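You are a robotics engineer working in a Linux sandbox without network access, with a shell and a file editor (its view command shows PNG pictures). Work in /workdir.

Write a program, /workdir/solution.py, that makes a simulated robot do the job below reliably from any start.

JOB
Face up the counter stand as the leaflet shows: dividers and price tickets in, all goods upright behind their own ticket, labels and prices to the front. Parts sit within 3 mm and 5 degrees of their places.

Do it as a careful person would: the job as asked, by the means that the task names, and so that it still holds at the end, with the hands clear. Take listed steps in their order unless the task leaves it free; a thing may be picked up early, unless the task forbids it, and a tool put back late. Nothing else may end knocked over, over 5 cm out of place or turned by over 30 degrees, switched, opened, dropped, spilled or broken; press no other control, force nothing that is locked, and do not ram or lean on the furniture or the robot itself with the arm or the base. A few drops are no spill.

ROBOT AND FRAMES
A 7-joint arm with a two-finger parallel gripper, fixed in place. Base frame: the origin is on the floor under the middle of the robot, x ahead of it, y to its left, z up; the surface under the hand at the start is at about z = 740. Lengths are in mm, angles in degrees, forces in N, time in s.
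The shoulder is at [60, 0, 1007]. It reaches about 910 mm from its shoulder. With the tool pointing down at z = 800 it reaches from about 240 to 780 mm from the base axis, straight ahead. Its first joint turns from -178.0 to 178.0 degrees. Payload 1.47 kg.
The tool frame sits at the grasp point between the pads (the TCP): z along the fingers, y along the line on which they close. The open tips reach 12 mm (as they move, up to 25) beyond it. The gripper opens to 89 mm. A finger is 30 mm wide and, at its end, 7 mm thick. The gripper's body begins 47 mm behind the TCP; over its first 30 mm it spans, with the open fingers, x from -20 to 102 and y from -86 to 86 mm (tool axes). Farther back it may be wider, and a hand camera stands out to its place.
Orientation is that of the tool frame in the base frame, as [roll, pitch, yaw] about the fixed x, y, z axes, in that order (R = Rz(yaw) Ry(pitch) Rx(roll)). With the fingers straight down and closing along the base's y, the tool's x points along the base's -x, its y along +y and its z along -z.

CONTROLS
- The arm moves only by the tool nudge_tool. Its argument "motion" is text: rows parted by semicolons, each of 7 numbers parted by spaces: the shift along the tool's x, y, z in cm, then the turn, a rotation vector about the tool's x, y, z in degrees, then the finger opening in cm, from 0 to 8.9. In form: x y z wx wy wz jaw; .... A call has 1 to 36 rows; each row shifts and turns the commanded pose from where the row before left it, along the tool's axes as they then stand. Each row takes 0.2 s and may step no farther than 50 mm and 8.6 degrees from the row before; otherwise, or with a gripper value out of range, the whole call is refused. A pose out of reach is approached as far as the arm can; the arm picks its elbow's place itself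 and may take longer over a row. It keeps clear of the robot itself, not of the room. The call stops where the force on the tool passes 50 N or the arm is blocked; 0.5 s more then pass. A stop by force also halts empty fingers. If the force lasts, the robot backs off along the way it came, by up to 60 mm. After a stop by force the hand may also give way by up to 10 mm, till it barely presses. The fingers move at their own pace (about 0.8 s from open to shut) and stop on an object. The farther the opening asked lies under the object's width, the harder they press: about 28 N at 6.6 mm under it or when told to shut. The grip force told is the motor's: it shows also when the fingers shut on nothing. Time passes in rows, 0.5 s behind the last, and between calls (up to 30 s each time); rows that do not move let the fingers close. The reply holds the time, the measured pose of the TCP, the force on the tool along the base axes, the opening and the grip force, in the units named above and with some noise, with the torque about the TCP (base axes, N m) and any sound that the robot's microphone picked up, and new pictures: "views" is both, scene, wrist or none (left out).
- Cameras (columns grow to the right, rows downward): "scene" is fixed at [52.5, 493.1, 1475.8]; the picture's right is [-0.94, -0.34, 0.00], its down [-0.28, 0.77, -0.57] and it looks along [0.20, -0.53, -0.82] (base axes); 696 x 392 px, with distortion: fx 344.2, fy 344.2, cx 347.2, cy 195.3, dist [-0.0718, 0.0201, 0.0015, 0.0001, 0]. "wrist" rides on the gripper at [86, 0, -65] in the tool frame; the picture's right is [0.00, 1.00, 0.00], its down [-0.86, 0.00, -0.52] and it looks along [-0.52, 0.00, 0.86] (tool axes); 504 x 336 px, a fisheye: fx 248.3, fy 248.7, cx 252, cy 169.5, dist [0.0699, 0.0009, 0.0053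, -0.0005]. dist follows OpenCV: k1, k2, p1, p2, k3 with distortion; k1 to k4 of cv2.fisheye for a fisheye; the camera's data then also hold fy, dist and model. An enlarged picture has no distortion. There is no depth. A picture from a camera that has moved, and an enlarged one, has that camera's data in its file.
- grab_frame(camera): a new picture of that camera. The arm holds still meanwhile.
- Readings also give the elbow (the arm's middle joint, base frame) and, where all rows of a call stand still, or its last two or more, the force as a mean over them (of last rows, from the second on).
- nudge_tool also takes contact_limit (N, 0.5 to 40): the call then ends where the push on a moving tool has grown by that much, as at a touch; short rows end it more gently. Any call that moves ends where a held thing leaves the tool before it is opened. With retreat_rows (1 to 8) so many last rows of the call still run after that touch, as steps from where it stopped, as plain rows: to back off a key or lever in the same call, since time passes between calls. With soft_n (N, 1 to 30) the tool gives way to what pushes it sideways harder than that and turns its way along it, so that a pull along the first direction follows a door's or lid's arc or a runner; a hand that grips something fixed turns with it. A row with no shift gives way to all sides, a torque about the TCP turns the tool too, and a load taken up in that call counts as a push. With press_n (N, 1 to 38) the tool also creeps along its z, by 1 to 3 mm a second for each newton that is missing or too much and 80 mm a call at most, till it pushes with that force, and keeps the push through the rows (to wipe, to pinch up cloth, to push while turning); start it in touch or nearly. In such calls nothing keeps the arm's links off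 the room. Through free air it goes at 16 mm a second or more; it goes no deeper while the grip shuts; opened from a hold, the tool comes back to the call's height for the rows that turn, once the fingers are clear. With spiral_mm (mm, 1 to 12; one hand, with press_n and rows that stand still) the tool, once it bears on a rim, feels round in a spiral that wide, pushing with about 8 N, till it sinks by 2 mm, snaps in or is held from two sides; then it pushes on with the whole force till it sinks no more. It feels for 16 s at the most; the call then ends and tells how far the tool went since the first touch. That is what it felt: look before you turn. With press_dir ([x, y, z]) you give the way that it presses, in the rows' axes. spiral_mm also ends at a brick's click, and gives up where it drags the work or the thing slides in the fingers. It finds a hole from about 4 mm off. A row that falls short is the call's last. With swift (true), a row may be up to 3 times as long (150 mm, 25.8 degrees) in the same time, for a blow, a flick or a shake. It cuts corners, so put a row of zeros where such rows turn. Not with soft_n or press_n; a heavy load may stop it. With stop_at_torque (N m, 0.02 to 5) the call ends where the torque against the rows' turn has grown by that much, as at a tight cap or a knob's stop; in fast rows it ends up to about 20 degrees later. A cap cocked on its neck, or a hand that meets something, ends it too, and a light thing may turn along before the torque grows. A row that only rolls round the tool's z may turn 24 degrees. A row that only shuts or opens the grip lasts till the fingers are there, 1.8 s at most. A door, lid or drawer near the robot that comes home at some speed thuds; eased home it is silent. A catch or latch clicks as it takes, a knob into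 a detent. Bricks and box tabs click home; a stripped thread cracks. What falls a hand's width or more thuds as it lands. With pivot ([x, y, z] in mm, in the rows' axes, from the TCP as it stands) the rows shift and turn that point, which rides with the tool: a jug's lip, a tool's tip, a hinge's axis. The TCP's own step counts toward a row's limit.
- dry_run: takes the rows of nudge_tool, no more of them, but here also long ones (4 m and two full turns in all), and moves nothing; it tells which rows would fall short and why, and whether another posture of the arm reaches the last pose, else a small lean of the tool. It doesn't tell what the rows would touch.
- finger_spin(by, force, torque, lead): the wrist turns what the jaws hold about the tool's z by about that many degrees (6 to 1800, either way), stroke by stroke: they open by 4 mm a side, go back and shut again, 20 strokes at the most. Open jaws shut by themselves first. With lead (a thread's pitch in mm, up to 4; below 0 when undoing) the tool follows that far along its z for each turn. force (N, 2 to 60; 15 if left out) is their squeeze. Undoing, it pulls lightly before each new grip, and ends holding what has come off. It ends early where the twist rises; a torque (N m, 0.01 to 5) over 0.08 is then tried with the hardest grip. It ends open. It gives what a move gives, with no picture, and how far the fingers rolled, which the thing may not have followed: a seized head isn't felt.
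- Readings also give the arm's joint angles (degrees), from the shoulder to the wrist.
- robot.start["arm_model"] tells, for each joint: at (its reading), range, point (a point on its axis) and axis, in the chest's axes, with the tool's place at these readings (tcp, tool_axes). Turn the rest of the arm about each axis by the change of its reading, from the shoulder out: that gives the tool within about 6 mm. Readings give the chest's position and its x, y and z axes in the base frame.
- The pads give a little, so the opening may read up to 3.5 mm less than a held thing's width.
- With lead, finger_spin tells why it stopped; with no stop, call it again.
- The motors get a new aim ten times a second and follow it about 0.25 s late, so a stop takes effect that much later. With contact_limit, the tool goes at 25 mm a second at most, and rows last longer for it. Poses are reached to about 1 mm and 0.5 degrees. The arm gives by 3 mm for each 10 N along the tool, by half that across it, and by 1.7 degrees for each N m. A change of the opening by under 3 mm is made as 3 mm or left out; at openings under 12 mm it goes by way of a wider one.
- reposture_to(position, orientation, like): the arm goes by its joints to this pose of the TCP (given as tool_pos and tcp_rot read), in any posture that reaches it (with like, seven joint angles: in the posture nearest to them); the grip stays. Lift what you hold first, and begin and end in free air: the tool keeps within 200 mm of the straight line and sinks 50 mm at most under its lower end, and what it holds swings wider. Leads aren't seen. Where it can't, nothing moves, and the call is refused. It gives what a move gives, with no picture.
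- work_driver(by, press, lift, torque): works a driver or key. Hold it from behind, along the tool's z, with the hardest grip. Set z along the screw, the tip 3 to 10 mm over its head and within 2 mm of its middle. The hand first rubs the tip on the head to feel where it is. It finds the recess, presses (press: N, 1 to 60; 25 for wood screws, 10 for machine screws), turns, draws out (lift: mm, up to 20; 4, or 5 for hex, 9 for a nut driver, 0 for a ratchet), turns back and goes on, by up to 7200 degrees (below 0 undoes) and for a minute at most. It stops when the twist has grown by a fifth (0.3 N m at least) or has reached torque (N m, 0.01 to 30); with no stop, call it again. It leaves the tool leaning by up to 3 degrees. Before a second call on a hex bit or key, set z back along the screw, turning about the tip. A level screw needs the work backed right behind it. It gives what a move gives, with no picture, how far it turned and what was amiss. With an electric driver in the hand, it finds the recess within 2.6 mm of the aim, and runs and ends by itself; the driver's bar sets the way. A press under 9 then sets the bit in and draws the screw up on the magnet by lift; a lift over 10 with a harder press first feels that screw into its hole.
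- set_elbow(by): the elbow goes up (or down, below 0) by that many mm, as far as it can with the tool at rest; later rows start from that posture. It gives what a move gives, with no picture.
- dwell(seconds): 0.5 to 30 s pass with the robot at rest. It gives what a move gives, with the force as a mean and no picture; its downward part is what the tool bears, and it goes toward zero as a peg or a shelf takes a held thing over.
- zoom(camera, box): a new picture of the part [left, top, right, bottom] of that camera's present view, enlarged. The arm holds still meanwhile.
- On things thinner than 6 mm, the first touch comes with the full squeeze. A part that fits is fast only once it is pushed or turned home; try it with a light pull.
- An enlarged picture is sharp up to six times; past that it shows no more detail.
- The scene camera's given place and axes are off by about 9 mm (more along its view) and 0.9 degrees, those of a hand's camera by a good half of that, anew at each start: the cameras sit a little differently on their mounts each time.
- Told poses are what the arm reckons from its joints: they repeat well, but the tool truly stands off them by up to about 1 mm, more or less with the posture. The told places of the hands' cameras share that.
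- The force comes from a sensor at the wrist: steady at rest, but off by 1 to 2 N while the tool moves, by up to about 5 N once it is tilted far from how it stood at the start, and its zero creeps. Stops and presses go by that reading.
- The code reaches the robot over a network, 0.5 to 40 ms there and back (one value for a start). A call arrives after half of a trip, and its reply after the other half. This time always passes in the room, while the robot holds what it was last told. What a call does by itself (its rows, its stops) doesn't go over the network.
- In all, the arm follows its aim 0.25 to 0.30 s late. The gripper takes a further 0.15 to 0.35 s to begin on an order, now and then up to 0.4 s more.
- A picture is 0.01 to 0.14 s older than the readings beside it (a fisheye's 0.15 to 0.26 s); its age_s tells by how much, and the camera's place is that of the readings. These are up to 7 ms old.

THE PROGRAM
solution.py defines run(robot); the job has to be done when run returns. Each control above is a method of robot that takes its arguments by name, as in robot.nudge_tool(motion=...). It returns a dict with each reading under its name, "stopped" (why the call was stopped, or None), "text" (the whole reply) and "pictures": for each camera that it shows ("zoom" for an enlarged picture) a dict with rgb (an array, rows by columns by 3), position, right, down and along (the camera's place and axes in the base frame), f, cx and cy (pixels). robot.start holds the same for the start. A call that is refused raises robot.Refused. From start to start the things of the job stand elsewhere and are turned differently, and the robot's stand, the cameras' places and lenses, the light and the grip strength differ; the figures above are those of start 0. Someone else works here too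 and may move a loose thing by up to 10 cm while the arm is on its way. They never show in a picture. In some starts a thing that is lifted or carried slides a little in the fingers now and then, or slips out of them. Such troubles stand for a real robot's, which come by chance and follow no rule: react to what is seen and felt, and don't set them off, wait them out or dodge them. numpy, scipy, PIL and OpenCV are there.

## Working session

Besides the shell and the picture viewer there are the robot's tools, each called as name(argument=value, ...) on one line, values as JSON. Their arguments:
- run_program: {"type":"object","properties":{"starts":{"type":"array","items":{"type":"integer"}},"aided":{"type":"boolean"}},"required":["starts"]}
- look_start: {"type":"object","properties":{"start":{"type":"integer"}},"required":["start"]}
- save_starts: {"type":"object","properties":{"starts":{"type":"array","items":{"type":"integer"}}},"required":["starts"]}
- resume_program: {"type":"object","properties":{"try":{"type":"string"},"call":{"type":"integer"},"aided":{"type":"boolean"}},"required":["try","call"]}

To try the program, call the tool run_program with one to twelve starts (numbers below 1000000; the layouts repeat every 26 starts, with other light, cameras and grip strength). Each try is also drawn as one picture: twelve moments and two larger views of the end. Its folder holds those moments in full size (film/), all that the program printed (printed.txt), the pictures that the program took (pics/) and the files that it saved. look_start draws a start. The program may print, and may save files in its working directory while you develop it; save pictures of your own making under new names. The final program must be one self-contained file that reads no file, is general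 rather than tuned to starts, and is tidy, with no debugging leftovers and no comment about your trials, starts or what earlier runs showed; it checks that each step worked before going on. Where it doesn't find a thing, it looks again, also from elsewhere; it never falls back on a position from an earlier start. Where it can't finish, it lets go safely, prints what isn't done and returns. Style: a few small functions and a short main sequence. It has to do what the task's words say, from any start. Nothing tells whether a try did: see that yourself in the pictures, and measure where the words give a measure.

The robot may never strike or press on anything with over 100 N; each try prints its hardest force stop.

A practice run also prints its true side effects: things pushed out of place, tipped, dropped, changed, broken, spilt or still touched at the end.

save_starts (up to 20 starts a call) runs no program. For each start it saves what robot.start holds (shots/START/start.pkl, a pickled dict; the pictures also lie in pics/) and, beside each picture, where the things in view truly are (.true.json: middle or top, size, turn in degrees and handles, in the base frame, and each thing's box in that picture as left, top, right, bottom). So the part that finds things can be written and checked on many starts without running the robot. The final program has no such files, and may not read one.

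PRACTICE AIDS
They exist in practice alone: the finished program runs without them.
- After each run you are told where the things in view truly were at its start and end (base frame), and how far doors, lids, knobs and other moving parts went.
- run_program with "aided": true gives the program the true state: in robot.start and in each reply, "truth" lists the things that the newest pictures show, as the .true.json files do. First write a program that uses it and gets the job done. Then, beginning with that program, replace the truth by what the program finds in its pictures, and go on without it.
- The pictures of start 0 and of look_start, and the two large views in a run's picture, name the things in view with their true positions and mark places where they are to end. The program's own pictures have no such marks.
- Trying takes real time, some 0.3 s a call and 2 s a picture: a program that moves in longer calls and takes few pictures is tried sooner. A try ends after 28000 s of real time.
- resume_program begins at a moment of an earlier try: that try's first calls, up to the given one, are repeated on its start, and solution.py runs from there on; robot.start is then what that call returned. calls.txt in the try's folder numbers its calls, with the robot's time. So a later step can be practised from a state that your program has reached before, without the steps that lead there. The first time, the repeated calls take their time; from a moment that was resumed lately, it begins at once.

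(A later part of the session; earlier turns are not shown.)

```bash
cd /workdir; cat dev/src/d_kinds.py dev/src/e_find.py
```

```text
# ---------------------------------------------------------------- the things of the job
# Each stands on its origin with z up. Goods and the stand have their front toward -y; plates are thin along x.
# A way in is a list of poses, relative to the place, each with how far short of it a touch may end the move.

TABLE = 740.0
RACK = 21  # The racks hide the plates up to this height.
WHITE = np.log([235.0, 235, 235])


def chroma(colour):
    """A log colour without its brightness."""
    return colour - colour.mean(-1, keepdims=True)


Grip = collections.namedtuple("Grip", "pose width cost")


def grip_at(tip, camera_side, lean, width, cost):
    """The grip that has the finger tips at this point when they are shut on this width."""
    return Grip(hand_pose(tip, camera_side, lean) @ frame(-tip_reach(width) * Z), width, cost)


class Stand:
    name, colour, middle = "stand", np.log([60.0, 115, 86]), 55 * Z
    rests, turns, marks = [frame()], [0], grid((-60, 60), [40], [30])
    solids = [box((-140, 140), (-80, 80), (0, 12)), box((-140, 140), (-80, -77.5), (0, 15.2)),
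              box((-140, 140), (-68, -64), (0, 23)), box((-140, 140), (76, 80), (0, 124.5)),
              *[slab((side * 136.3, side * 139.7), [(-64, 0), (-64, 30), (16, 86), (76, 86), (76, 0)])
                for side in (1, -1)],
              *[box((x - 31.2, x + 31.2), (6.3, 76), (0, 54)) for x in (-102, -34, 34, 102)]]
    faces = np.c_[grid(range(-130, 131, 10), [75.9], (62, 75, 88)), np.tile(-Y, (81, 1))]
    grips = [grip_at((x, y, z), side, lean, 3.4, y > 0) for x in (-138, 138) for y, z in ((40, 66), (-25, 36))
             for side, lean in ((-90, 0), (-90, 20), (90, 0), (90, -20))]

    def __init__(self):
        green = WHITE - self.colour
        self.header = mirrored(np.r_[edge((0, 75.8, 93.3), (134, 75.8, 93.3), -Z, green),
                                     edge((0, 75.8, 122.8), (134, 75.8, 122.8), Z, green),
                                     edge((135.9, 75.8, 95), (135.9, 75.8, 121), X, green),
                                     edge((0, 80, 125), (138, 80, 125), Z - Y, LIGHTER)])
        self.wall = box((-140.1, 140.1), (75.9, 80.1), (0, 125))
        rows = [edge((0, -67.8, 23.15), (134, -67.8, 23.15), Y + Z, LIGHTER),
                edge((0, -63.8, 23.15), (134, -63.8, 23.15), Z - Y, LIGHTER),
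                edge((0, -80.5, 15.7), (138, -80.5, 15.7), Y + Z, ANY)]
        for x, side in ((2.4, 1), (65.6, -1), (70.4, 1)):
            rows += [edge((x, 9, 54.65), (x, 72, 54.65), side * X + Z, LIGHTER),
                     edge((x, 6, 16), (x, 6, 50), side * X, LIGHTER)]
        for x in (34, 102):
            rows += [edge((x - 26, 6, 56.6), (x + 26, 6, 56.6), Y + Z, ANY),
                     edge((x - 24, -71.7, 14), (x + 24, -71.7, 14), Y + Z, LIGHTER),
                     edge((x - 24, -76.05, 14), (x + 24, -76.05, 14), Z - Y, LIGHTER)]
            rows += [edge((x + 26.5 * side, -75.3, 14), (x + 26.5 * side, -72.5, 14), Z + side * X, LIGHTER)
                     for side in (1, -1)]
        for x, side in ((140.05, -1), (136.4, 1)):
            rows += [edge((x, 20, 86.4), (x, 72, 86.4), side * X + Z, LIGHTER),
                     edge((x, -60, 33.7), (x, 12, 83.55), side * X + Z, LIGHTER)]
        self.rows = mirrored(np.concatenate(rows))

    def edges(self, eye, printed):
        return np.r_[self.rows, self.header if eye[1] < 60 else outline(self.wall, eye, ANY, False)]

    def pattern(self, rest):
        """Points in the thing, points just beside them outside of it, and which of the first are coloured."""
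        header = grid(np.linspace(-128, 128, 9), [75.8], (100, 116))
        ends = grid((-128, 128), [75.8], (100, 108, 116))
        return (np.r_[header, ends], np.r_[header + (header - (0, 75.8, 108)) * (0, 0, 2.5), ends * (1.15, 1, 1)],
                np.ones(24, bool))


class Part:
    """What dividers, tickets and goods share."""

    def pattern(self, rest):
        """Points in the thing, points just beside them outside of it, and which of the first are coloured."""
        up = rest[2, :3]
        solids = self.outlined[:1] if up[2] > 0.9 else self.outlined
        rims = [outline(solid, 3000 * up + self.middle + (9, 7, 5), ANY, False) for solid in solids]
        rims = [rows[(rows[:, 6:9] @ up > -0.1) & (np.abs(rows[:, 3:6] @ up) < 0.8)] for rows in rims]
        rims = [rows[::len(rows) // 16 + 1] for rows in rims]
        rows = np.concatenate(rims)
        outward = unit(rows[:, 6:9] - np.outer(rows[:, 6:9] @ up, up))
        inner = rows[:, :3] - min(5, self.width / 2) * outward - up
        return inner, rows[:, :3] + self.margin * outward, np.arange(len(rows)) < len(rims[0])


class Plate(Part):
    """A divider, or a ticket with a white price field on its +x face."""
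    rests, margin, marks = [frame(5 * Z)], 13, grid([0], (-20, 20), [28])

    def __init__(self, name, colour, width, corners, tips, way_in, price=None):
        self.name, self.colour, self.width, self.price = name, np.log(colour), width, price
        self.solids = self.outlined = [slab((-width / 2, width / 2), corners)]
        self.middle = self.solids[0].hull.points.mean(0)
        self.way_in = way_in
        self.turns = (0, 180) if price else (0,)
        face = grid([width / 2], range(-24, 25, 2), np.arange(17, 37, 1.5))
        self.faces = np.concatenate([np.c_[face, np.tile(X, (len(face), 1))] * (s, s, 1, s, s, 1) for s in (1, -1)])
        self.grips = [grip_at((0, y, z + abs(lean) / 4), side, lean, width, abs(lean) / 10)
                      for side, (y, z) in zip((90, -90), tips) for lean in range(-40, 41, 10)]

    def paint(self, points):
        half, low, high = self.price
        field = (points[:, 0] > 0) & (np.abs(points[:, 1]) < half) & (points[:, 2] > low) & (points[:, 2] < high)
        return np.where(field[:, None], 0.7 * WHITE + 0.3 * self.colour, self.colour)

    def edges(self, eye, printed):
        rows = [outline(self.solids[0], eye, -chroma(self.colour))]
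        if printed and unit(eye - self.middle)[0] > 0.2:
            half, low, high = self.price
            corners = grid([self.width / 2], (-half, half), (low, high))[[0, 2, 3, 1, 0]]
            rows += [edge(a, b, np.cross(b - a, X), self.colour - WHITE) for a, b in itertools.pairwise(corners)]
        return np.concatenate(rows)


class Good(Part):
    """A jar or a bottle: a coloured cap, a coloured label with a white field in front and a white label behind."""
    turns, margin = range(0, 360, 3), 6
    way_in = [(frame(18 * Z), 0), (frame(-2.5 * Z), 8)]

    def __init__(self, name, colour, filling, body, cap, labels, name_span):
        """Labels are given as bottom, top and half of the angle that they span."""
        self.name, self.colour, self.filling = name, np.log(colour), np.log(filling)
        self.labels, self.name_span = labels, name_span
        self.radius, (cap_radius, height) = body[0][0], cap[-1]
        self.width, self.middle, self.marks = 2 * self.radius, height / 2 * Z, np.outer((0.4, 0.9), height * Z)
        self.solids, self.outlined = ([lathe(cap, step), lathe(body, step)] for step in (20, 5))
        self.rests = [frame(3 * Z), frame((self.radius + 3) * Z) @ turn(Y, 90)]
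        angle, z = grid(range(0, 360, 3), np.arange(labels[0][0] + 1, labels[0][1] - 1, 1.5)).T
        self.faces = np.c_[(self.radius + 0.3) * toward(angle) + np.outer(z, Z), toward(angle)]
        self.grips = [grip_at((height - depth) * Z, side, lean, 2 * cap_radius, abs(lean) / 10 + 6 - depth / 5)
                      for depth, side, lean in grid((29, 22, 15), range(0, 360, 15), (-32, -22, -11, 0, 11, 22, 32))]
        self.grips += [grip_at(0.42 * height * Z - 5 * np.sign(lean) * toward(side), side, lean, self.width, 5)
                       for side in range(0, 360, 10) for lean in (40, 50, 70, 90, 110, -70, -90, -110)]

    def paint(self, points):
        angle, z = wrap(heading(points.T) + 90), points[:, 2]
        label, field, back = self.labels
        low, high = field[:2]
        writing = [(label, 0), (field, 1), ((low + 3.8, high - 3.7, 43), 0.65), ((high + 4.1, high + 9.4, 33), 0.4),
                   ((low - 8.5, low - 2.2, self.name_span), 0.45), ((low - 15.6, low - 11.4, 18), 0.25)]
        patches = [(0, patch, white * WHITE + (1 - white) * self.colour) for patch, white in writing]
        patches += [(180, back, WHITE), (180, (back[0] + 3, back[0] + 16, 28), WHITE - 0.6),
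                    (180, (back[1] - 9, back[1] - 4, 28), WHITE - 0.4)]
        colours = np.tile(self.filling, (len(points), 1))
        for middle, (bottom, top, half), colour in patches:
            colours[(np.abs(wrap(angle - middle)) < half) & (z > bottom) & (z < top)] = colour
        return colours

    def edges(self, eye, printed):
        body = outline(self.outlined[1], eye, ANY, False)
        cap = outline(self.outlined[0], eye, ANY if printed else -chroma(self.colour), False)
        rows = [cap, body[np.abs(body[:, 5]) > 0.5]]
        changes = (-chroma(self.colour), self.colour - WHITE, DARKER)
        for (low, high, half), middle, change in zip(self.labels, (-90, -90, 90), changes) if printed else ():
            angles = middle + np.arange(8 - half, half - 7, 5)
            border = [np.c_[self.radius * toward(angles) + z * Z, toward(angles + 90),
                            np.tile(np.r_[side * Z, unit(change)], (len(angles), 1))]
                      for z, side in ((low, -1), (high, 1))]
            for side in (1, -1):
                foot = self.radius * toward(middle + side * half)
                border.append(edge(foot + (low + 3) * Z, foot + (high - 3) * Z,
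                                   toward(middle + side * (half + 90)), change))
            border = np.concatenate(border)
            rows.append(border[(unit(border[:, :2]) * unit(eye[:2] - border[:, :2])).sum(1) > 0.25])
        return np.concatenate(rows)


def bottle(name, colour, filling):
    return Good(name + " bottle", colour, filling, [(23.1, 0), (23.1, 99), (12, 123)], [(14.9, 130.5), (14.9, 149.2)],
                [(34.3, 90.8, 72.6), (52.4, 76.2, 58.8), (39.2, 80.2, 39.5)], 51)


def jar(name, colour, name_span):
    return Good(name + " jar", colour, (190, 190, 190), [(25.1, 0), (25.1, 81)], [(25.6, 86.5), (25.6, 101.3)],
                [(20.3, 75.9, 72), (38.4, 62.1, 58.3), (26, 66, 40)], name_span)


def ticket(name, colour):
    return Plate(name + " ticket", colour, 3, grid((-26, 26), (0, 38)), [(0, 20.5)] * 2,
                 [(frame(18 * Z), 0), (frame(-0.5 * Z), 5.5)], price=(15.7, 11.3, 26))


def nose_down(y, z, degrees):
    """A divider's pose, relative to its place, with its heel shifted so far and its nose lowered."""
    return frame((0, 69 + y, z)) @ turn(X, degrees) @ frame(-69 * Y)


TEAL, ORANGE, BLUE, RED = (45, 115, 130), (215, 145, 50), (70, 110, 210), (195, 70, 60)
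STAND = Stand()
DIVIDER = Plate("divider", (110, 152, 129), 4, [(-69, 0), (69, 0), (69, 85), (10, 85), (-69, 30)], [(14, 50), (24, 56)],
                [(nose_down(-3, 68, 13), 0), (nose_down(0, 34, 13), 5)])
TICKETS = [ticket("soy sauce", TEAL), ticket("vinegar", ORANGE), ticket("sugar", BLUE), ticket("salt", RED)]
GOODS = [bottle("soy sauce", TEAL, (55, 55, 55)), bottle("vinegar", ORANGE, (115, 85, 55)),
         jar("sugar", BLUE, 42), jar("salt", RED, 30)]

# What goes where on the stand, ranked by the leaflet's steps. In each row the low jars go in before the bottles.
Place = dataclasses.make_dataclass("Place", ["name", "kind", "pose", "rank"], eq=False)
LANES = (-102, -34, 34, 102)
PLACES = ([Place(f"divider {k + 1}", DIVIDER, flat(x, 6, 12, 0), 2) for k, x in enumerate((-68, 0, 68))]
          + [Place(kind.name, kind, flat(x, -73.9, 6, -90), 3) for kind, x in zip(TICKETS, LANES)]
          + [Place(f"{row} {kind.name}", kind, flat(x, y, z, 0), step + 0.5 * ("bottle" in kind.name))
             for step, row, y, z in ((4, "back", 41, 57.5), (5, "front", -29, 12.5))
             for kind, x in zip(GOODS, LANES)])
# ---------------------------------------------------------------- finding and measuring

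FOUND = 0.06  # The least merit of a find.
SEEN = 0.5  # The least share of a thing's edges that a picture has to bear out.


class Thing:
    """A thing of the job and what is known of it."""

    def __init__(self, kind, pose):
        self.kind, self.pose = kind, pose
        self.faced = False
        self.held = False
        self.disturbed = False
        self.place = None
        self.taken_from = None
        self.views = []

    @property
    def upright(self):
        return self.pose[2, 2] > 0.8

    @property
    def middle(self):
        return put(self.pose, self.kind.middle)

    @property
    def body(self):
        return self.pose, self.kind.solids

    def corners(self, margin):
        """The corners of a box round the thing."""
        points = np.concatenate([solid.hull.points for solid in self.kind.solids])
        return put(self.pose, grid(*zip(points.min(0) - margin, points.max(0) + margin)))

    def shown(self, eye, others):
        """The share of its faces that an eye sees squarely enough, past other bodies."""
        faces = self.kind.faces[::17]
        facing = (unit(put(inverse(self.pose), eye) - faces[:, :3]) * faces[:, 3:]).sum(1) > 0.3
        return np.mean(facing & ~hidden(put(self.pose, faces[:, :3]), eye, others, 2))


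def in_sight(view, points, thing, pose, others):
    """Which of these points of a thing the picture shows."""
    points = put(pose, points)
    return (view.inside(view.pixels(points), 5) & ~hidden(points, view.eye, [(pose, thing.kind.solids)], -0.3)
            & ~hidden(points, view.eye, others, 0.5)
            & ~hidden(points, view.eye, [(view.tool, fingers(view.gap) + HAND_BODY[:1])], 0 if thing.held else 4))


def edges_in_sight(thing, others, view, pose):
    edges = thing.kind.edges(put(inverse(pose), view.eye), thing.faced)
    if isinstance(thing.kind, Plate) and thing.upright:
        edges = edges[put(pose, edges[:, :3])[:, 2] > TABLE + RACK]
        alike = [body for body in others if body[1] is thing.kind.solids]
        edges[hidden(3 * put(pose, edges[:, :3]) - 2 * view.eye, view.eye, alike, 0), 9:] = ANY
    return edges[in_sight(view, edges[:, :3], thing, pose, others)]


def faces_in_sight(thing, view, others):
    faces = thing.kind.faces
    ray = unit(put(inverse(thing.pose), view.eye) - faces[:, :3])
    facing = (ray * faces[:, 3:]).sum(1) > np.maximum(0.45 * np.linalg.norm(ray[:, :2], axis=1), 0.15)
    return faces[facing & in_sight(view, faces[:, :3], thing, thing.pose, others), :3]


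def read_print(thing, view, others):
    """Turn the thing about its axis so that its labels or its price lie as in the picture, if that is clear.

    A thing that has been put in its place is taken to face the right way unless the picture speaks against it."""
    points, turns = faces_in_sight(thing, view, others), np.array(thing.kind.turns)
    if len(turns) < 2 or len(points) < (120 if thing.place else 0.17 * len(thing.kind.faces)):
        return
    columns = np.unique(points[:, :2].round(1), axis=0, return_inverse=True)[1].ravel()

    def contrasts(colours):
        """Shade and gloss change round a thing, so brightness counts only within each upright line."""
        light = colours.mean(1)
        light -= (np.bincount(columns, light) / np.bincount(columns))[columns]
        values = np.r_[light, 0.75 * chroma(colours - colours.mean(0)).ravel()]
        return values / np.sqrt(values @ values + 0.05 ** 2 * len(light))

    blurred = cv2.GaussianBlur(view.log, (0, 0), 0.7 * view.px_per_mm(thing.middle))
    seen = contrasts(sample(blurred, view.pixels(put(thing.pose, points))))
    scores = np.array([seen @ contrasts(thing.kind.paint(put(turn(Z, -angle), points))) for angle in turns])
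    best, behind = turns[scores.argmax()], scores.max() - scores
    as_placed = thing.place and behind[0] < 0.05
    clear = (behind >= np.clip((np.abs(wrap(turns - best)) - 15) / 250, 0, 0.08)).all()
    if scores.max() > 0.25 and (as_placed or clear):
        thing.pose, thing.faced = thing.pose @ turn(Z, 0 if as_placed else best), True


def best_pose(edges_in, pose, views, axes, spread):
    """The pose, within a spread along and about these axes, at which a model's edges are seen, and their support.

    Edges close by are taken unless those farther off bear it out clearly better."""
    start = inverse(axes) @ pose
    near, far = (align(edges_in, views, lambda step: [axes @ small(step) @ start] * len(views), spread, reach)
                 for reach in (0, max(1.3 * max(spread[:3]), spread[4])))
    step, support = far if far[1] > near[1] + 0.05 else near
    return axes @ small(step) @ start, support


def fit(thing, views, others, axes, spread):
    """Move the thing to where its edges are. Returns their support."""
    thing.pose, support = best_pose(functools.partial(edges_in_sight, thing, others), thing.pose, views, axes, spread)
    return support


def slide(thing, view, others, axes):
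    """Let a held thing slide down, and swing about the y of these axes, as far as the picture suggests.

    Long slides and wide swings are unlikely, except that a divider's nose sinks as it slides."""
    edges = edges_in_sight(thing, others, view, thing.pose)
    if not len(edges):
        return
    drops, swings = grid(np.arange(-1, 22, 0.5), np.arange(-9, 9.1, 0.5)).T
    poses = np.array([axes @ small([0, 0, -drop, 0, swing, 0]) @ inverse(axes) @ thing.pose
                      for drop, swing in zip(drops, swings)])
    nose_down = (thing.kind is DIVIDER) & (swings * (thing.pose[:3, 0] @ axes[:3, 1]) > 0)
    odd_swing = np.maximum(np.abs(swings) - np.abs(drops) * np.where(nose_down, 0.5, 0.15), 0)
    doubt = 0.01 * np.clip(drops, 0, 2) + 0.004 * (drops + np.abs(swings)) + 0.03 * odd_swing
    offsets, strength, shifts = probe(view, edges, thing.pose, poses, 24, 161)
    thing.pose = poses[np.argmax(np.average(merits(offsets, strength, shifts), 0, shifts.std(1)) - doubt)]


def measure_resting(thing, views, others, reach):
    """Measure a thing that rests within `reach` mm of where it is thought to be. Returns the support."""
    axes = flat(*thing.middle, heading(thing.pose[:3, 0 if thing.upright else 2]))
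    rolls = 0.01 if thing.upright or not thing.faced else 6
    turns = 0.01 if isinstance(thing.kind, Good) and thing.upright and not thing.faced else 8
    height = 0.3 if thing.place or isinstance(thing.kind, Plate) else reach / 3
    spread = np.array((reach, reach, height, rolls, 0.01, turns))
    if thing.place and isinstance(thing.kind, Plate):
        spread = np.array((1, 1, reach, reach / 2, 1.5, 0.7))
    askew = copy.copy(thing)
    support = fit(thing, views, others, axes, spread)
    if thing.disturbed or thing.place and support < 0.6:
        tips = (0, 0.7, 1.5, 1.2, 0.6, 0) if thing.upright else (0, 0, 2, 0, 2, 0)
        for _ in range(2):
            freer = fit(askew, views, others, axes, np.maximum(spread, reach * np.array(tips)))
        if freer > support + 0.1:
            thing.pose, support = askew.pose, freer
    return support


def colour_map(view, kind, white, bodies):
    """For each pixel its colour and how much it stands out as the kind's; NaN on the bodies and the fingers."""
    wanted, shown = chroma(kind.colour), chroma(view.log - white)
    along = shown @ unit(wanted)
    aside = np.linalg.norm(shown - along[..., None] * unit(wanted), axis=2) / (0.3 * np.abs(along) + 0.03)
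    like = np.clip(2.5 * along / np.linalg.norm(wanted) - 0.5, 0, 1) / (1 + aside ** 4) * view.standing_out
    if isinstance(kind, Plate):
        like = ndimage.maximum_filter(like, 2 * round(view.f[0] / 250) + 1)
    mask = np.pad(np.zeros(view.size[::-1] - 2, np.uint8), 1, constant_values=1)
    for pose, solids in [(view.tool, fingers(view.gap))] + bodies:
        for solid in solids:
            pixels = view.pixels(put(pose, solid.skin(20)))
            if view.inside(pixels).any():
                cv2.fillConvexPoly(mask, cv2.convexHull(np.clip(pixels, -4000, 4000).astype(np.int32)), 1)
    return np.where(cv2.dilate(mask, None)[..., None], np.nan, np.dstack([view.log, like])).astype(np.float32)


def known_mean(values, doubt):
    """The mean over the first and last axes of the values that are known, drawn toward zero where few are."""
    return np.nansum(values, (0, -1)) / (np.isfinite(values).sum((0, -1)) + doubt * values.shape[-1])


def likeness(maps, spots, inner, outer, coloured):
    """How well the pictures show a pattern, coloured within and different without, at each spot."""
    within, differs = np.full((2, len(maps), len(spots), len(inner)), np.nan)
    for k, (view, image) in enumerate(maps):
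        near = view.inside(view.pixels(spots + inner.mean(0)), -40)
        inside, outside = (sample(image, view.pixels(spots[near, None] + points)) for points in (inner, outer))
        contrast = np.minimum(np.linalg.norm((inside - outside)[..., :3], axis=2) / 0.4, 1)
        within[k, near] = inside[..., 3]
        differs[k, near] = np.where(coloured, 1 - outside[..., 3] * (1 - 0.7 * contrast), contrast)
    return known_mean(within[..., coloured], 0.4) * known_mean(differs, 0.05) ** 2


def search_area(known):
    """Spots on the counter within reach, but none far behind the stand, where the leaflet shows drawings of it all."""
    spots = grid(np.arange(-300, 950, 4), np.arange(-900, 900, 4), [TABLE])
    spots = spots[np.hypot(spots[:, 0] - 60, spots[:, 1]) < 880]
    for stand in (thing for thing in known if thing.kind is STAND):
        spots = spots[(spots - stand.middle) @ toward(heading(stand.middle)) < 140]
    return spots


def guesses(kind, maps, area):
    """Poses at which the pictures show the kind's colour in the kind's shape, with a score, the best first."""
    scores, poses = [], []
    for rest in kind.rests:
        inner, outer, coloured = kind.pattern(rest)
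        inner, outer = put(rest, inner), put(rest, outer)
        key = inner[coloured].mean(0)
        shown = [sample(image, view.pixels(area + key[2] * Z))[:, 3:] for view, image in maps]
        shown = known_mean(np.array(shown), 0.4)
        order = np.argsort(-shown)[:4000]
        spots = area[order[shown[order] > 0.2]]
        for yaw in [0] if isinstance(kind, Good) and rest[2, 2] > 0.9 else range(0, 360, 4):
            turned = turn(Z, yaw) @ frame(-key * (1, 1, 0))
            scores.append(likeness(maps, spots, put(turned, inner), put(turned, outer), coloured))
            poses.append(np.tile(turned @ rest, (len(spots), 1, 1)))
            poses[-1][:, :3, 3] += spots
    scores, poses = np.concatenate(scores), np.concatenate(poses)
    marks = put_each(poses, kind.marks)
    while len(scores) and scores.max() > 0.08:
        best = scores.argmax()
        yield scores[best], poses[best]
        scores[np.linalg.norm(marks - marks[best], axis=2).max(1) < 20] = 0


def find(kind, views, white, known, reach=8):
    """The things of a kind that the pictures seem to show besides the known things, with a merit, the best first."""
    alike = [thing.body for thing in known if unit(chroma(thing.kind.colour)) @ unit(chroma(kind.colour)) > 0.9]
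    bodies = [thing.body for thing in known]
    maps = [(view, colour_map(view, kind, white, alike)) for view in views]
    found = []
    for score, pose in itertools.islice(guesses(kind, maps, search_area(known)), 7):
        thing = Thing(kind, pose)
        merit = score ** 2 * measure_resting(thing, views, bodies, reach) * (1 if thing.upright else 0.65)
        if merit > FOUND and clearance(put(thing.pose, kind.marks)[None], bodies)[0] > 5:
            found.append((merit, thing))
    return best_first(found)


def best_first(found):
    return sorted(found, key=lambda pair: -pair[0])
```

```bash
cd /workdir; cat dev/src/f_move.py dev/src/g_survey.py
```

```text
# ---------------------------------------------------------------- moving among the things

CLUTTER = 150.0  # Things that are no part of the job are taken to be no higher than this above the counter.


def raised(pose, height):
    return frame(height * Z) @ pose


class Counter:
    """What is known of the things on the counter, and safe moves among them."""

    def __init__(self, robot):
        self.arm = Arm(robot)
        self.things = []
        self.stand = Thing(STAND, frame(TABLE * Z))
        self.home = None
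        self.white = np.zeros(3)
        self.in_hand = None
        self.spots = []
        self.column = frame(self.arm.kinematics.shoulder * (1, 1, 0)), [lathe([(112, TABLE), (112, 1130)])]
        self.setbacks = 0
        self.chance = np.random.default_rng(0)

    @property
    def held(self):
        return next((thing for thing in self.things if thing.held), None)

    @property
    def ceiling(self):
        """The height above the counter over which the way is free, also when something has been moved."""
        return max([CLUTTER] + [thing.corners(0)[:, 2].max() - TABLE for thing in self.things if thing.place])

    def whims(self, count):
        """Random costs that grow with the setbacks, so that a new try differs from those that failed."""
        return 1.5 * np.clip(self.setbacks - 1, 0, 4) * self.chance.random(count)

    def distance(self, place):
        return np.linalg.norm((put(self.stand.pose, place.pose[:3, 3]) - self.arm.kinematics.shoulder)[:2])

    def before_stand(self, distance):
        """A point just over the counter, so far from the stand toward the robot."""
        middle = self.stand.pose[:3, 3]
        return middle + distance * toward(heading(self.arm.kinematics.shoulder - middle)) + 30 * Z

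    def of_kind(self, kind):
        return [thing for thing in self.things if thing.kind is kind]

    def set_stand(self, pose):
        """Take the stand, with all that is in it, to be at this pose."""
        for thing in self.things:
            if thing.place and not thing.held:
                thing.pose = pose @ inverse(self.stand.pose) @ thing.pose
        self.stand.pose = pose

    def bodies(self, *apart_from):
        return [thing.body for thing in self.things if thing not in apart_from and not thing.held]

    def load(self):
        """Points on the hand and on what it holds, in the tool's axes."""
        carried = [put(self.in_hand, solid.skin(10)) for solid in self.held.kind.solids] if self.held else []
        return np.concatenate([hand_points(self.arm.gap)] + carried)

    def room(self, tools, points, floor, *apart_from):
        """For each pose of the tool, the least distance of its points from the things, the robot and a floor."""
        points, bodies = put_each(np.asarray(tools), points), self.bodies(*apart_from) + [self.column]
        return np.minimum(clearance(points, bodies), points[..., 2].min(1) - TABLE - floor)

    def hover(self, tool, least, floor=20):
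        """The pose at least so far above this one at which the hand and its load are well clear."""
        poses = [raised(tool, height) for height in np.arange(least, 260, 10)]
        room = self.room(poses, self.load(), floor)
        return poses[np.minimum(room, 15).argmax()]

    def stations(self, joints):
        """Postures above this one, and drawn in toward the robot, that have everything over the clutter."""
        kinematics = self.arm.kinematics
        pose = kinematics.forward(joints[None])[0][0]
        rise = max(0, TABLE + self.ceiling + 25 - put(pose, self.load())[:, 2].min())
        inward = -toward(heading(pose[:3, 3] - kinematics.shoulder))
        shifts = [(rise + up) * Z + back * inward for back in (0, 50, 110) for up in (0, 50, 100)]
        postures, usable = kinematics.solve([frame(shift) @ pose for shift in shifts], joints)
        usable[0] |= rise == 0
        return sorted(zip(np.linalg.norm(shifts, axis=1)[usable], map(tuple, postures[usable])))

    def leg_room(self, start, end, floor):
        path = np.linspace(start, end, 3 + int(np.abs(np.subtract(end, start)) @ (4, 4, 2, 3, 2, 2, 1) / 10))
        tools, elbow = self.arm.kinematics.forward(path)[0], self.arm.kinematics.elbow_room(path)
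        return min(*self.room(tools, self.load()[::2], floor), *elbow[elbow < elbow[0]])

    def route(self, goal):
        """Postures that lead up, over everything and down to a posture."""
        start = self.arm.joints
        ends = [[(length, via) for length, via in self.stations(end)
                 if self.leg_room(end, via, 0) > min(6, self.leg_room(end, end, 0) - 2)] for end in (start, goal)]
        pairs = sorted(itertools.product(*ends), key=lambda pair: pair[0][0] + pair[1][0])
        low = [(first, second) for (_, first), (_, second) in pairs]
        high = [(first, tall(first), tall(second), second) for first, second in low[:9]]
        for needed, way in itertools.product((14, 5), high + low if self.setbacks % 4 == 3 else low + high):
            if all(self.leg_room(a, b, self.ceiling - 14) > needed for a, b in itertools.pairwise(way)):
                return np.array([*way, goal])
        raise Trouble("no clear way")

    def travel(self, goal):
        """Take the tool to a pose in free air."""
        arm = self.arm
        distance, angle = apart(arm.pose, goal)
        joints, usable = arm.kinematics.solve(goal, arm.joints)
        if (distance < 120 and angle < 25 and usable[0] and strain(joints)[0] < strain(arm.joints[None])[0] + 1
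                and self.leg_room(arm.joints, joints[0], 0) > min(6, self.leg_room(arm.joints, arm.joints, 0) - 2)):
            arm.glide(goal, stride=12 if self.held else 25)
            return arm.check()
        joints, usable = arm.kinematics.solve(goal)
        if not usable[0]:
            raise Trouble("a pose is out of reach")
        route = self.route(joints[0])
        if self.held:
            arm.glide(arm.kinematics.forward(route[:1])[0][0], stride=10)
            arm.check()
        for posture, following in itertools.pairwise(route[bool(self.held):]):
            if min(np.abs(posture - arm.joints).max(), np.abs(posture - following).max()) > 0.5:
                arm.swing(posture)
        arm.swing(route[-1])
        arm.send([])

    def go_and_look(self, target, side, distance, lean=0, subject=None):
        """Take the camera to where it sees a point from about this side, and the subject hidden the least."""
        options = grid(range(-180, 180, 15), (-35, -20, -8, 5, 18, 30), (0, 50))
        poses = np.array([look_pose(target, side + way, tilt, distance + more) for way, tilt, more in options])
        joints, usable = self.arm.kinematics.solve(poses)
        cost = np.abs(options - (0, lean, 0)) @ (1 / 20, 1 / 15, 1 / 30) + strain(joints) + self.whims(len(poses))
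        cost[np.abs(options[:, 0]) > 75] += 6
        cost[~usable | (self.room(poses, self.load()[::3], CLUTTER - 10) < 25)] = np.inf
        if not np.isfinite(cost).any():
            raise Trouble("no place to look from")
        best = np.argsort(cost)[:min(60, np.isfinite(cost).sum())]
        if subject:
            cost[best] -= [14 * subject.shown(put(pose, CAMERA[:3, 3]), self.bodies(subject)) for pose in poses[best]]
        self.travel(poses[best[cost[best].argmin()]])
# ---------------------------------------------------------------- the first look round

def white_of(views):
    """Roughly the colour that white has in these pictures, leaving out the gripper at their lower rim."""
    pixels = np.concatenate([view.log[:-40].reshape(-1, 3) for view in views])
    least = pixels.min(1)
    return chroma(np.median(pixels[least >= np.percentile(least, 95)], 0))


def white_on_stand(stand, views):
    """The colour that white has on the counter, going by the cream steps of the empty stand."""
    steps = put(stand.pose, grid(LANES, (20, 35, 50), [54]))
    colours = np.concatenate([sample(view.log, view.pixels(steps)) for view in views])
    return chroma(np.median(colours, 0) - np.log([232, 231, 225]))


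def sweep(counter, bearings):
    """Pictures of the counter from high up, at these bearings from the robot."""
    kinematics, views = counter.arm.kinematics, []
    above = kinematics.shoulder * (1, 1, 0) + (TABLE + 330) * Z
    poses = np.array([hand_pose(above + 340 * toward(bearing), bearing, -47) for bearing in bearings])
    for pose in poses[kinematics.solve(poses)[1]]:
        counter.travel(pose)
        views.append(counter.arm.snap())
    return views


def look_round(counter, middle, radius, sides, distance=340):
    """Pictures of a patch of the counter from several sides; side 0 is the one away from the robot."""
    views = []
    for side in sides:
        counter.go_and_look(middle, heading(middle - counter.arm.kinematics.shoulder) + side, distance, 5)
        views.append(counter.arm.snap(middle + radius * toward(np.arange(0, 360, 30))))
    return views


def calibrate(counter):
    """Learn how the camera sits on the hand by looking at the stand from all round. Returns the pictures."""
    arm, stand = counter.arm, counter.stand
    views, seen = [], []
    for side, lean in ((180, -20), (75, 0), (25, 12), (-25, -20), (-75, 0)):
        counter.go_and_look(stand.middle, heading(-stand.pose[:3, 1]) + side, 290, lean)
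        views.append(arm.snap(stand.corners(5)))
        alone = Thing(STAND, stand.pose)
        if fit(alone, views[-1:], [], stand.pose, (24, 24, 10, 1, 1, 4)) < SEEN:
            raise Trouble("the stand is not where it was seen")
        seen.append(alone.pose)

    def poses_for(state):
        return [view.camera @ inverse(view.camera @ small(state[6:])) @ stand.pose @ small(state[:6]) for view in views]

    def misfit(state):
        steps = [step_between(a, b) * (1, 1, 0.5, 2, 2, 2) for a, b in zip(seen, poses_for(state))]
        return np.r_[np.ravel(steps), state * (0, 0, 0.5, 9, 9, 0, 0.05, 0.05, 0.05, 0.3, 0.3, 0.3)]

    rough = optimize.least_squares(misfit, np.zeros(12), loss="soft_l1").x
    fine, support = align(functools.partial(edges_in_sight, stand, []), views,
                          lambda state: poses_for(rough + state), (5, 5, 1, 0.1, 0.1, 1, 5, 5, 5, 1, 1, 1), 2)
    if support < 0.75:
        raise Trouble("the pictures of the stand do not agree")
    stand.pose = stand.pose @ small((rough + fine)[:6])
    arm.mount = arm.mount @ small((rough + fine)[6:])
    return views


def find_stand(counter, views, check):
    """Set the stand where the pictures best show it and a check bears it out. Returns what the check returns."""
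    last = counter.stand.pose
    for _, seen in best_first(pair for view in views for pair in find(STAND, [view], counter.white, [], 18))[:5]:
        counter.set_stand(flat(*seen.pose[:2, 3], last[2, 3], heading(seen.pose[:3, 0])))
        with contextlib.suppress(Trouble):
            return check(counter)
    counter.set_stand(last)
    raise Lost(counter.stand)


def add_things(counter, kinds, views):
    """Add as many things of these kinds as the job takes, as far as the pictures show them."""
    for kind in kinds:
        for _ in range(sum(place.kind is kind for place in PLACES)):
            counter.things += [thing for _, thing in find(kind, views, counter.white, counter.things)[:1]]


def survey(counter):
    """Find the stand, learn the camera's place, and find all that is to go in. Returns the things."""
    wide = sweep(counter, np.linspace(-15, 84, 4 + counter.setbacks))
    counter.white, counter.things = white_of(wide), [counter.stand]
    try:
        near = find_stand(counter, wide, calibrate)
    except Lost as lost:
        raise Trouble("the stand was not found") from lost
    for view in wide + near:
        view.camera = view.told @ counter.arm.mount
    counter.white, counter.home = white_on_stand(counter.stand, near), counter.stand.pose
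    close = look_round(counter, counter.before_stand(85), 190, (-140, 140, 0))
    add_things(counter, GOODS[::-1] + [DIVIDER], wide + close)
    add_things(counter, TICKETS, near + close)
    return counter.things
```

```bash
cd /workdir; cat dev/src/h_hand.py dev/src/i_job.py
```

```text
# ---------------------------------------------------------------- close looks

def measure(counter, thing, view, reach):
    """Measure a resting thing in a new picture, along with the last ones if it has not moved. Tells if it is there."""
    before, others = thing.pose, counter.bodies(thing)
    if measure_resting(thing, [view], others, reach) < SEEN:
        thing.pose = before
        return False
    earlier = [old for old in thing.views if old is not view and apart(before, thing.pose)[0] < 8]
    thing.views = earlier[-1:] + [view]
    if len(thing.views) > 1:
        thing.pose = before
        measure_resting(thing, thing.views, others, 4)
    return True


def measure_stand(counter, view, reach=8):
    """Measure the stand in a picture, by its own edges and by those of the things that have been seen in it."""
    stand, carried = counter.stand, [counter.held.body] if counter.held else []
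    edges = edges_in_sight(stand, counter.bodies(stand) + carried, view, stand.pose)
    rows = [edges[clearance(put(stand.pose, edges[:, None, :3]), counter.bodies(stand)) > 1.2]]
    for thing in counter.things:
        if thing.place and thing.views:
            edges = edges_in_sight(thing, counter.bodies(thing) + carried, view, thing.pose)
            rows.append(moved(inverse(stand.pose) @ thing.pose, edges[::3 if isinstance(thing.kind, Good) else 1]))
    edges, spread = np.concatenate(rows), (reach, reach, 0.01, 0.01, 0.01, reach / 3)
    pose, support = best_pose(lambda *_: edges, stand.pose, [view], stand.pose, spread)
    if support < SEEN - 0.1:
        raise Lost(stand)
    counter.set_stand(pose)


def measure_held(counter, view, lifted):
    """Measure how the held thing sits in the fingers. Once it is lifted, it may have slid down."""
    thing, tool, others = counter.held, counter.arm.pose, counter.bodies()
    axes = flat(*put(tool, (tip_reach(view.gap) - 9) * Z), heading(tool[:3, 1]) - 90)
    thing.pose = tool @ counter.in_hand
    if lifted:
        slide(thing, view, others, axes)
    along, down = (0.5, 1) if lifted else (2, 0.3)
    fit(thing, [view], others, axes, (along, 1, down, 1, 0.5, 4 if isinstance(thing.kind, Good) else 0.5))
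    counter.in_hand = inverse(tool) @ thing.pose


def sides_to_look_from(counter, thing):
    bearing = heading(thing.middle - counter.arm.kinematics.shoulder)
    if thing.place:
        front = heading(-counter.stand.pose[:3, 1])
        nearer = np.copysign(1, wrap(bearing + 180 - front))
        return front + nearer * np.array((60, -60, 35, -35) if thing.kind is DIVIDER else (0, 25, -25, 0))
    if isinstance(thing.kind, Plate):
        return heading(thing.pose[:3, 0]) + np.array((20, 170, -40, 140) if thing.kind.price else (50, -130, 130, -50))
    return bearing + np.array((0, 150, -100, 70))


def inspect(counter, thing):
    """Look closely at a thing till its place and the way that it faces are known."""
    thing.faced, thing.views, misses = False, [], 0
    for side in sides_to_look_from(counter, thing):
        counter.go_and_look(thing.middle, side, 230, 15, thing)
        if thing.place:
            measure_stand(counter, counter.arm.snap(counter.stand.corners(0)))
        view = counter.arm.snap(thing.corners(15))
        if measure(counter, thing, view, 8):
            read_print(thing, view, counter.bodies(thing))
            if len(thing.kind.turns) == 1 or thing.faced and measure(counter, thing, view, 2):
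                return
        elif (misses := misses + 1) == 2:
            break
    raise Lost(thing)


# ---------------------------------------------------------------- choosing a grip

Move = collections.namedtuple("Move", "grip width place goal")
SLACK = 12  # The fingers open so much wider than what they take or leave.
OVER_STAND = 120  # A thing is kept above this height till the stand has been seen below it.


def points_down(grip, pose=frame()):
    """Whether a grip on a thing at this pose comes from above."""
    return (pose @ grip.pose)[2, 2] < -0.55


def awkwardness(counter, thing, poses, grips, height=70):
    """The cost of coming down from a height on the thing, at each pose with its grip; infinite where it cannot be."""
    kinematics = counter.arm.kinematics
    tools, widths = poses @ np.array([grip.pose for grip in grips]), np.array([grip.width for grip in grips])
    costs = np.where(tools[:, 2, 2] < -0.55, 0.0, np.inf)
    if np.isfinite(costs).any():
        above, clear = kinematics.solve(raised(tools[costs == 0], height))
        joints, usable = kinematics.solve(tools[costs == 0], above)
        costs[costs == 0] = np.where(usable & clear, np.maximum(strain(joints), strain(above)), np.inf)
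    known = spatial.ConvexHull(np.concatenate([other.corners(25)[:, :2] for other in counter.things]
                                              + [[kinematics.shoulder[:2]]])).equations
    for width in set(widths[np.isfinite(costs)]):
        some, points = np.isfinite(costs) & (widths == width), hand_points(round(width + SLACK))
        room = np.min([counter.room(raised(tools[some], up), points, 5, thing) for up in (0, 20, 45)], 0)
        points = put_each(tools[some], points[::5])
        astray = np.minimum((points[..., :2] @ known[:, :2].T + known[:, 2]).max(2), TABLE + CLUTTER - points[..., 2])
        costs[some] += np.where(room > 1.5, np.maximum(8 - room, 0) / 1.5 + np.maximum(astray.max(1), 0) / 6, np.inf)
    return costs


def free_spots(counter, thing):
    """Where goods have stood, and where this one is, unless other things are there."""
    spots = counter.spots + [thing.pose[:3, 3]] * bool(thing.upright and not thing.place)
    return [spot for spot in spots if clearance(np.array([[spot + 30 * Z]]), counter.bodies(thing))[0] > 35]


def handier_poses(counter, thing):
    """Poses in which a lying good can be laid down, with the same side up, and then be stood up with ease."""
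    lying = thing.kind.rests[1] @ frame(-thing.kind.middle) @ turn(Z, 180 - heading(thing.pose[2]))
    poses = np.array([flat(*spot[:2] + shift, TABLE + 3, yaw) @ lying for yaw in range(0, 360, 20)
                      for spot in free_spots(counter, thing) + [thing.middle] for shift in grid(*[(-25, 0, 25)] * 2)])
    skin = np.concatenate([solid.skin(12) for solid in thing.kind.solids])
    poses = poses[clearance(put_each(poses, skin), counter.bodies(thing)) > 12]
    grip = min(filter(points_down, thing.kind.grips), key=lambda grip: (lying @ grip.pose)[2, 2])
    costs = awkwardness(counter, thing, poses, [grip] * len(poses))
    return poses[np.argsort(costs)[:min(40, (costs < 6).sum())]]


def stopovers(counter, thing, taking, goals):
    """The easiest moves of a thing to these poses, given the cost of taking it with each grip."""
    grips = thing.kind.grips
    fitting = [k for k in np.argsort(taking)[:np.isfinite(taking).sum()] for goal in goals[:1]
               if points_down(grips[k], goal)]
    options = list(itertools.product(fitting[:6], goals))
    if options:
        costs = awkwardness(counter, thing, np.array([goal for _, goal in options]), [grips[k] for k, _ in options])
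        costs += [taking[k] for k, _ in options]
        for k, goal in (options[index] for index in np.argsort(costs)[:min(12, np.isfinite(costs).sum())]):
            yield Move(grips[k].pose, grips[k].width, None, goal)


def plan(counter, thing, place):
    """The easiest move of a thing to its place, or else to a free spot from which it can be moved on."""
    grips = thing.kind.grips
    taking = awkwardness(counter, thing, thing.pose, grips) + [grip.cost for grip in grips] + counter.whims(len(grips))
    goal, height = counter.stand.pose @ place.pose, OVER_STAND + 40 - place.pose[2, 3]
    leaving = awkwardness(counter, thing, goal, grips, height)
    if thing.kind is DIVIDER:
        leaving = np.maximum(leaving, awkwardness(counter, thing, goal @ DIVIDER.way_in[-1][0], grips, height))
    if not np.isfinite(leaving).any() and counter.distance(place) > 720:
        raise TooFar("the place is out of reach")
    best = np.argmin(taking + leaving)
    if np.isfinite(taking + leaving)[best] and (thing.upright or not counter.spots):
        return Move(grips[best].pose, grips[best].width, place, None)
    if isinstance(thing.kind, Good):
        standing = [flat(*spot, yaw) for spot in free_spots(counter, thing) for yaw in range(0, 360, 20)]
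        for move in stopovers(counter, thing, taking, standing):
            if np.isfinite(awkwardness(counter, thing, move.goal, grips) + leaving).any():
                return move
        for move in stopovers(counter, thing, taking, [] if thing.upright else handier_poses(counter, thing)):
            return move
    raise Trouble(f"no grip takes the {thing.kind.name} to its place")


# ---------------------------------------------------------------- taking and leaving

def lower(arm, tool, limit):
    """Go over a pose and down to it, the last bit slowly. Returns how far above it a touch stopped the tool."""
    height = arm.pose[2, 3] - tool[2, 3]
    if height < 8 or arm.glide(raised(tool, height), raised(tool, 6), stride=5, contact_limit=limit):
        arm.glide(tool, stride=1.5, contact_limit=limit)
    return arm.pose[2, 3] - tool[2, 3] if arm.reading["stopped"] else 0.0


def touch_down(arm, depth):
    """Unless something has been touched already, go on down slowly, so far at the most. Tells if there is a touch."""
    return arm.reading["stopped"] or not arm.glide(raised(arm.pose, -depth), stride=1.5, contact_limit=5)


def rise(counter):
    """Go straight up till the hand and its load are clear."""
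    clear = counter.hover(counter.arm.pose, 0)
    if apart(clear, counter.arm.pose)[0] > 1:
        counter.arm.glide(clear, stride=12)


def take(counter, thing, move):
    arm = counter.arm
    arm.set_jaw(move.width + SLACK)
    counter.travel(counter.hover(thing.pose @ move.grip, 35))
    if not measure(counter, thing, arm.snap(thing.corners(12)), 5):
        raise Trouble(f"the {thing.kind.name} is not seen under the hand")
    if lower(arm, thing.pose @ move.grip, 5) > 1:
        raise Trouble(f"the fingers met something at the {thing.kind.name}")
    arm.set_jaw(0)
    if isinstance(thing.kind, Good) and thing.upright and not thing.place:
        counter.spots.append(thing.pose[:3, 3])
    off_centre = step_between(arm.pose, thing.pose @ move.grip) * (1, 0, 1, 0, 1, 0)
    counter.in_hand = small(off_centre) @ inverse(move.grip)
    thing.held, thing.views, thing.taken_from = True, [], (thing.pose, thing.place)
    thing.place = None
    check_hold(counter, lifted=False)
    at_first = counter.in_hand
    if arm.glide(raised(arm.pose, 25), stride=5):
        rise(counter)
    check_hold(counter)
    if apart(at_first, counter.in_hand)[0] > 10:
        put_back(counter)
        raise Trouble(f"the {thing.kind.name} slid too far in the fingers")


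def feel_hold(counter):
    """Make sure that the fingers do not shut on nothing."""
    arm, thing = counter.arm, counter.held
    if arm.reading["stopped"]:
        arm.set_jaw(0)
    thing.pose = arm.pose @ counter.in_hand
    if arm.reading["finger_gap"] < 1.5:
        thing.held, thing.disturbed = False, True
        if apart(thing.pose, thing.taken_from[0])[0] > 80:
            raise Lost(thing)
        thing.pose, thing.place = thing.taken_from
        raise Trouble(f"the {thing.kind.name} slipped out")


def check_hold(counter, extra=(), lifted=True):
    """Measure the held thing in a picture that also shows some more points, and return the picture."""
    feel_hold(counter)
    view = counter.arm.snap(np.concatenate([counter.held.corners(10), *extra]))
    measure_held(counter, view, lifted)
    return view


def leave(counter, move, misses):
    """Set the held thing down at the move's place or goal, looking before each leg of the way in.

    A plate that keeps missing its slot is aimed a little to either side."""
    arm, thing = counter.arm, counter.held
    aside = frame(isinstance(thing.kind, Plate) * (0, 0, 0.9, -0.9)[misses % 4] * X)

    def goal():
        return counter.stand.pose @ move.place.pose if move.place else move.goal

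    def tool(offset):
        level = flat(*goal()[:3, 3], heading(goal()[:3, 0]))
        return level @ aside @ offset @ inverse(level) @ goal() @ inverse(counter.in_hand)

    counter.travel(counter.hover(tool(thing.kind.way_in[0][0]), 0, OVER_STAND if move.place else 20))
    for leg, (offset, short) in enumerate(thing.kind.way_in):
        view = check_hold(counter, [put(goal(), grid((-70, 70), (-70, 70), [0]))])
        if move.place:
            with contextlib.suppress(Lost if leg else ()):
                measure_stand(counter, view, 5)
        if lower(arm, tool(offset), 7) > short:
            raise Trouble(f"the {thing.kind.name} met something on its way in")
    if thing.kind is DIVIDER:
        arm.glide(tool(nose_down(0.3, 5, 1.5)), stride=2, contact_limit=7)
    if isinstance(thing.kind, Good) and not touch_down(arm, 15):
        raise Trouble(f"the {thing.kind.name} found nothing to stand on")
    let_go(counter, goal(), move.place)


def let_go(counter, pose, place):
    thing = counter.held
    counter.arm.set_jaw(counter.arm.gap + SLACK - 2)
    thing.pose, thing.held, thing.place = pose, False, place
    rise(counter)


def put_back(counter):
    """Set the held thing down where it was taken from."""
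    check_hold(counter)
    pose, place = counter.held.taken_from
    pose = counter.stand.pose @ place.pose if place else pose
    tool = pose @ inverse(counter.in_hand)
    if np.linalg.norm((tool - counter.arm.pose)[:2, 3]) > 15:
        counter.travel(counter.hover(tool, 30))
    lower(counter.arm, raised(tool, -2.5), 7)
    touch_down(counter.arm, 30)
    counter.held.disturbed = True
    let_go(counter, pose, place)
# ---------------------------------------------------------------- the job

def look_at_stand(counter):
    stand = counter.stand
    counter.go_and_look(stand.middle, heading(-stand.pose[:3, 1]), 300)
    measure_stand(counter, counter.arm.snap(stand.corners(20)), 15)


def search_stand(counter):
    """Find the stand again after it has been moved."""
    if counter.held and isinstance(counter.held.kind, Good) and not counter.held.taken_from[1]:
        put_back(counter)
    for thing in counter.things:
        if thing.place and isinstance(thing.kind, Good):
            thing.views = []
    with contextlib.suppress(Lost):
        return look_at_stand(counter)
    with contextlib.suppress(Lost):
        return find_stand(counter, look_round(counter, counter.stand.middle, 230, (180, 130, -130)), look_at_stand)
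    return find_stand(counter, sweep(counter, (-20, 5, 35, 65, 95)), look_at_stand)


def draw_stand_in(counter):
    """Slide the stand by a side wall to where it was first seen, turned a little toward the robot."""
    arm, stand, home = counter.arm, counter.stand, counter.home
    bearing = heading(home[:3, 3] - arm.kinematics.shoulder)
    away = np.clip(wrap(heading(home[:3, 1]) - bearing), -26, 26)
    goal = frame(1.5 * away * toward(bearing + 90)) @ home @ turn(Z, -away)
    costs = np.sum([awkwardness(counter, stand, pose, STAND.grips) for pose in (stand.pose, goal)], 0)
    costs += [grip.cost for grip in STAND.grips]
    distance, angle = apart(stand.pose, goal)
    if np.isinf(costs.min()) or distance < 15 and angle < 5:
        raise Trouble("the stand cannot be brought nearer")
    grip = STAND.grips[costs.argmin()]
    arm.set_jaw(grip.width + SLACK)
    counter.travel(counter.hover(stand.pose @ grip.pose, 70))
    measure_stand(counter, arm.snap(stand.corners(0)))
    if lower(arm, stand.pose @ grip.pose, 5) > 1:
        raise Trouble("the fingers met something at the stand")
    arm.set_jaw(0)
    arm.glide(goal @ grip.pose, stride=4, contact_limit=30)
    arm.set_jaw(grip.width + SLACK)
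    slid = arm.pose @ inverse(grip.pose)
    counter.set_stand(flat(*slid[:2, 3], home[2, 3], heading(slid[:3, 0])))
    rise(counter)
    look_at_stand(counter)


def wider_looks(counter, near):
    """Sets of pictures: from round a point, then from round the stand, then of the whole counter."""
    yield look_round(counter, near * (1, 1, 0) + (TABLE + 30) * Z, 190, (0, 130, -130))
    yield look_round(counter, counter.before_stand(120), 230, (60, 180, -60))
    yield sweep(counter, (-20, 5, 35, 65, 95))


def search(counter, kind, near):
    """Find a thing that has been moved, dropped or overlooked. What seems to be one is checked from close by."""
    counter.arm.set_jaw(OPEN)
    wrong = []
    for views in wider_looks(counter, near):
        found = best_first(pair for some in [views] + [[view] for view in views]
                           for pair in find(kind, some, counter.white, counter.things))
        new = (thing for _, thing in found if all(np.linalg.norm(thing.middle - spot) > 15 for spot in wrong))
        for thing in itertools.islice(new, 4):
            wrong.append(thing.middle)
            thing.disturbed = True
            with contextlib.suppress(Trouble):
                inspect(counter, thing)
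                counter.things.append(thing)
                return
    raise Missing(f"no {kind.name} was found")


def sits(counter, thing, place, leeway):
    """Whether a thing is within so many mm of a place. It cannot sit too low, so that is put down to the measuring."""
    middle = frame(thing.kind.middle)
    x, y, z, *turned = step_between(counter.stand.pose @ place.pose @ middle, thing.pose @ middle)
    return np.linalg.norm((x, y, max(z, 0))) < leeway and np.linalg.norm(turned) < 1.55 * leeway


def choose(counter, place):
    """The thing for a place: the one that is there, else the nearest, and an upright one before one that lies."""
    goal = put(counter.stand.pose, place.pose[:3, 3])

    def trouble_with(thing):
        distance = np.linalg.norm(thing.middle - goal)
        return thing.place is None, distance > 40, distance / 100 + 4 * (not thing.upright) + counter.whims(1)[0]

    if not any(thing.place in (None, place) for thing in counter.of_kind(place.kind)):
        search(counter, place.kind, goal)
    return min((thing for thing in counter.of_kind(place.kind) if thing.place in (None, place)), key=trouble_with)


def recover(counter, trouble):
    """Get the hand clear, and look for what has gone missing."""
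    lost = getattr(trouble, "thing", None)
    counter.setbacks += trouble is not None
    if counter.held:
        feel_hold(counter)
    rise(counter)
    if isinstance(trouble, TooFar):
        draw_stand_in(counter)
    elif lost is counter.stand:
        search_stand(counter)
    elif lost in counter.things:
        counter.things.remove(lost)
        search(counter, lost.kind, lost.middle)


def fill(counter, place):
    """Bring a thing of the right kind to a place and see that it sits there. Tells whether it does."""
    trouble, move, misses, counter.setbacks, leeway = None, None, 0, 0, 2.1
    for _ in range(14):
        try:
            recover(counter, trouble)
            trouble = None
            if counter.held and (move is None or misses > 3):
                put_back(counter)
            if not counter.held:
                thing = choose(counter, place)
                inspect(counter, thing)
                if sits(counter, thing, place, leeway):
                    thing.place = place
                    return True
                leeway = min(leeway + 0.2 * bool(thing.place), 2.5)
                move, misses = plan(counter, thing, place), 0
                take(counter, thing, move)
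            leave(counter, move, misses)
        except Trouble as new:
            print(f"{place.name}: {new}")
            trouble, misses = new, misses + 1
            if isinstance(new, Missing):
                break
    return False


def fill_in_order(counter, places):
    """Fill places step by step, the farthest first. Those that fail are tried again before the next step."""
    places = sorted(places, key=lambda place: (place.rank, -counter.distance(place)))
    for _, step in itertools.groupby(places, key=lambda place: int(place.rank)):
        for place in [place for place in step if not fill(counter, place)]:
            fill(counter, place)
    if counter.held:
        attempt(put_back, counter)


def look_over(counter):
    """Look at the whole stand from two sides, and closely at what seems amiss. Returns the places that are filled."""
    stand, views = counter.stand, []
    counter.arm.set_jaw(OPEN)
    for side in (20, -20):
        counter.go_and_look(stand.middle, heading(-stand.pose[:3, 1]) + side, 290)
        views.append(counter.arm.snap(np.r_[stand.corners(0), raised(stand.pose, 200)[None, :3, 3]]))
        measure_stand(counter, views[-1])
    placed = [thing for thing in counter.things if thing.place]
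    for thing, seen in zip(placed, map(copy.copy, placed)):
        support = measure_resting(seen, views, counter.bodies(thing), 3)
        if support < SEEN - 0.1 or not sits(counter, seen, thing.place, 2.7):
            inspect(counter, thing)
    return [thing.place for thing in placed if sits(counter, thing, thing.place, 2.6)]


def attempt(step, counter):
    """Run a step till it goes through, recovering from each trouble. Returns what it returns, or else None."""
    trouble, counter.setbacks = None, 0
    for _ in range(5):
        try:
            recover(counter, trouble)
            return step(counter)
        except Trouble as new:
            print(new)
            trouble = new


def run(robot):
    counter, undone = Counter(robot), PLACES
    for _ in range(3 if attempt(survey, counter) else 0):
        fill_in_order(counter, undone)
        seen = attempt(look_over, counter) or []
        undone = [place for place in PLACES if place not in seen]
        if not undone:
            break
    print("Not done: " + ", ".join(place.name for place in undone) if undone else "The stand is faced up.")
```

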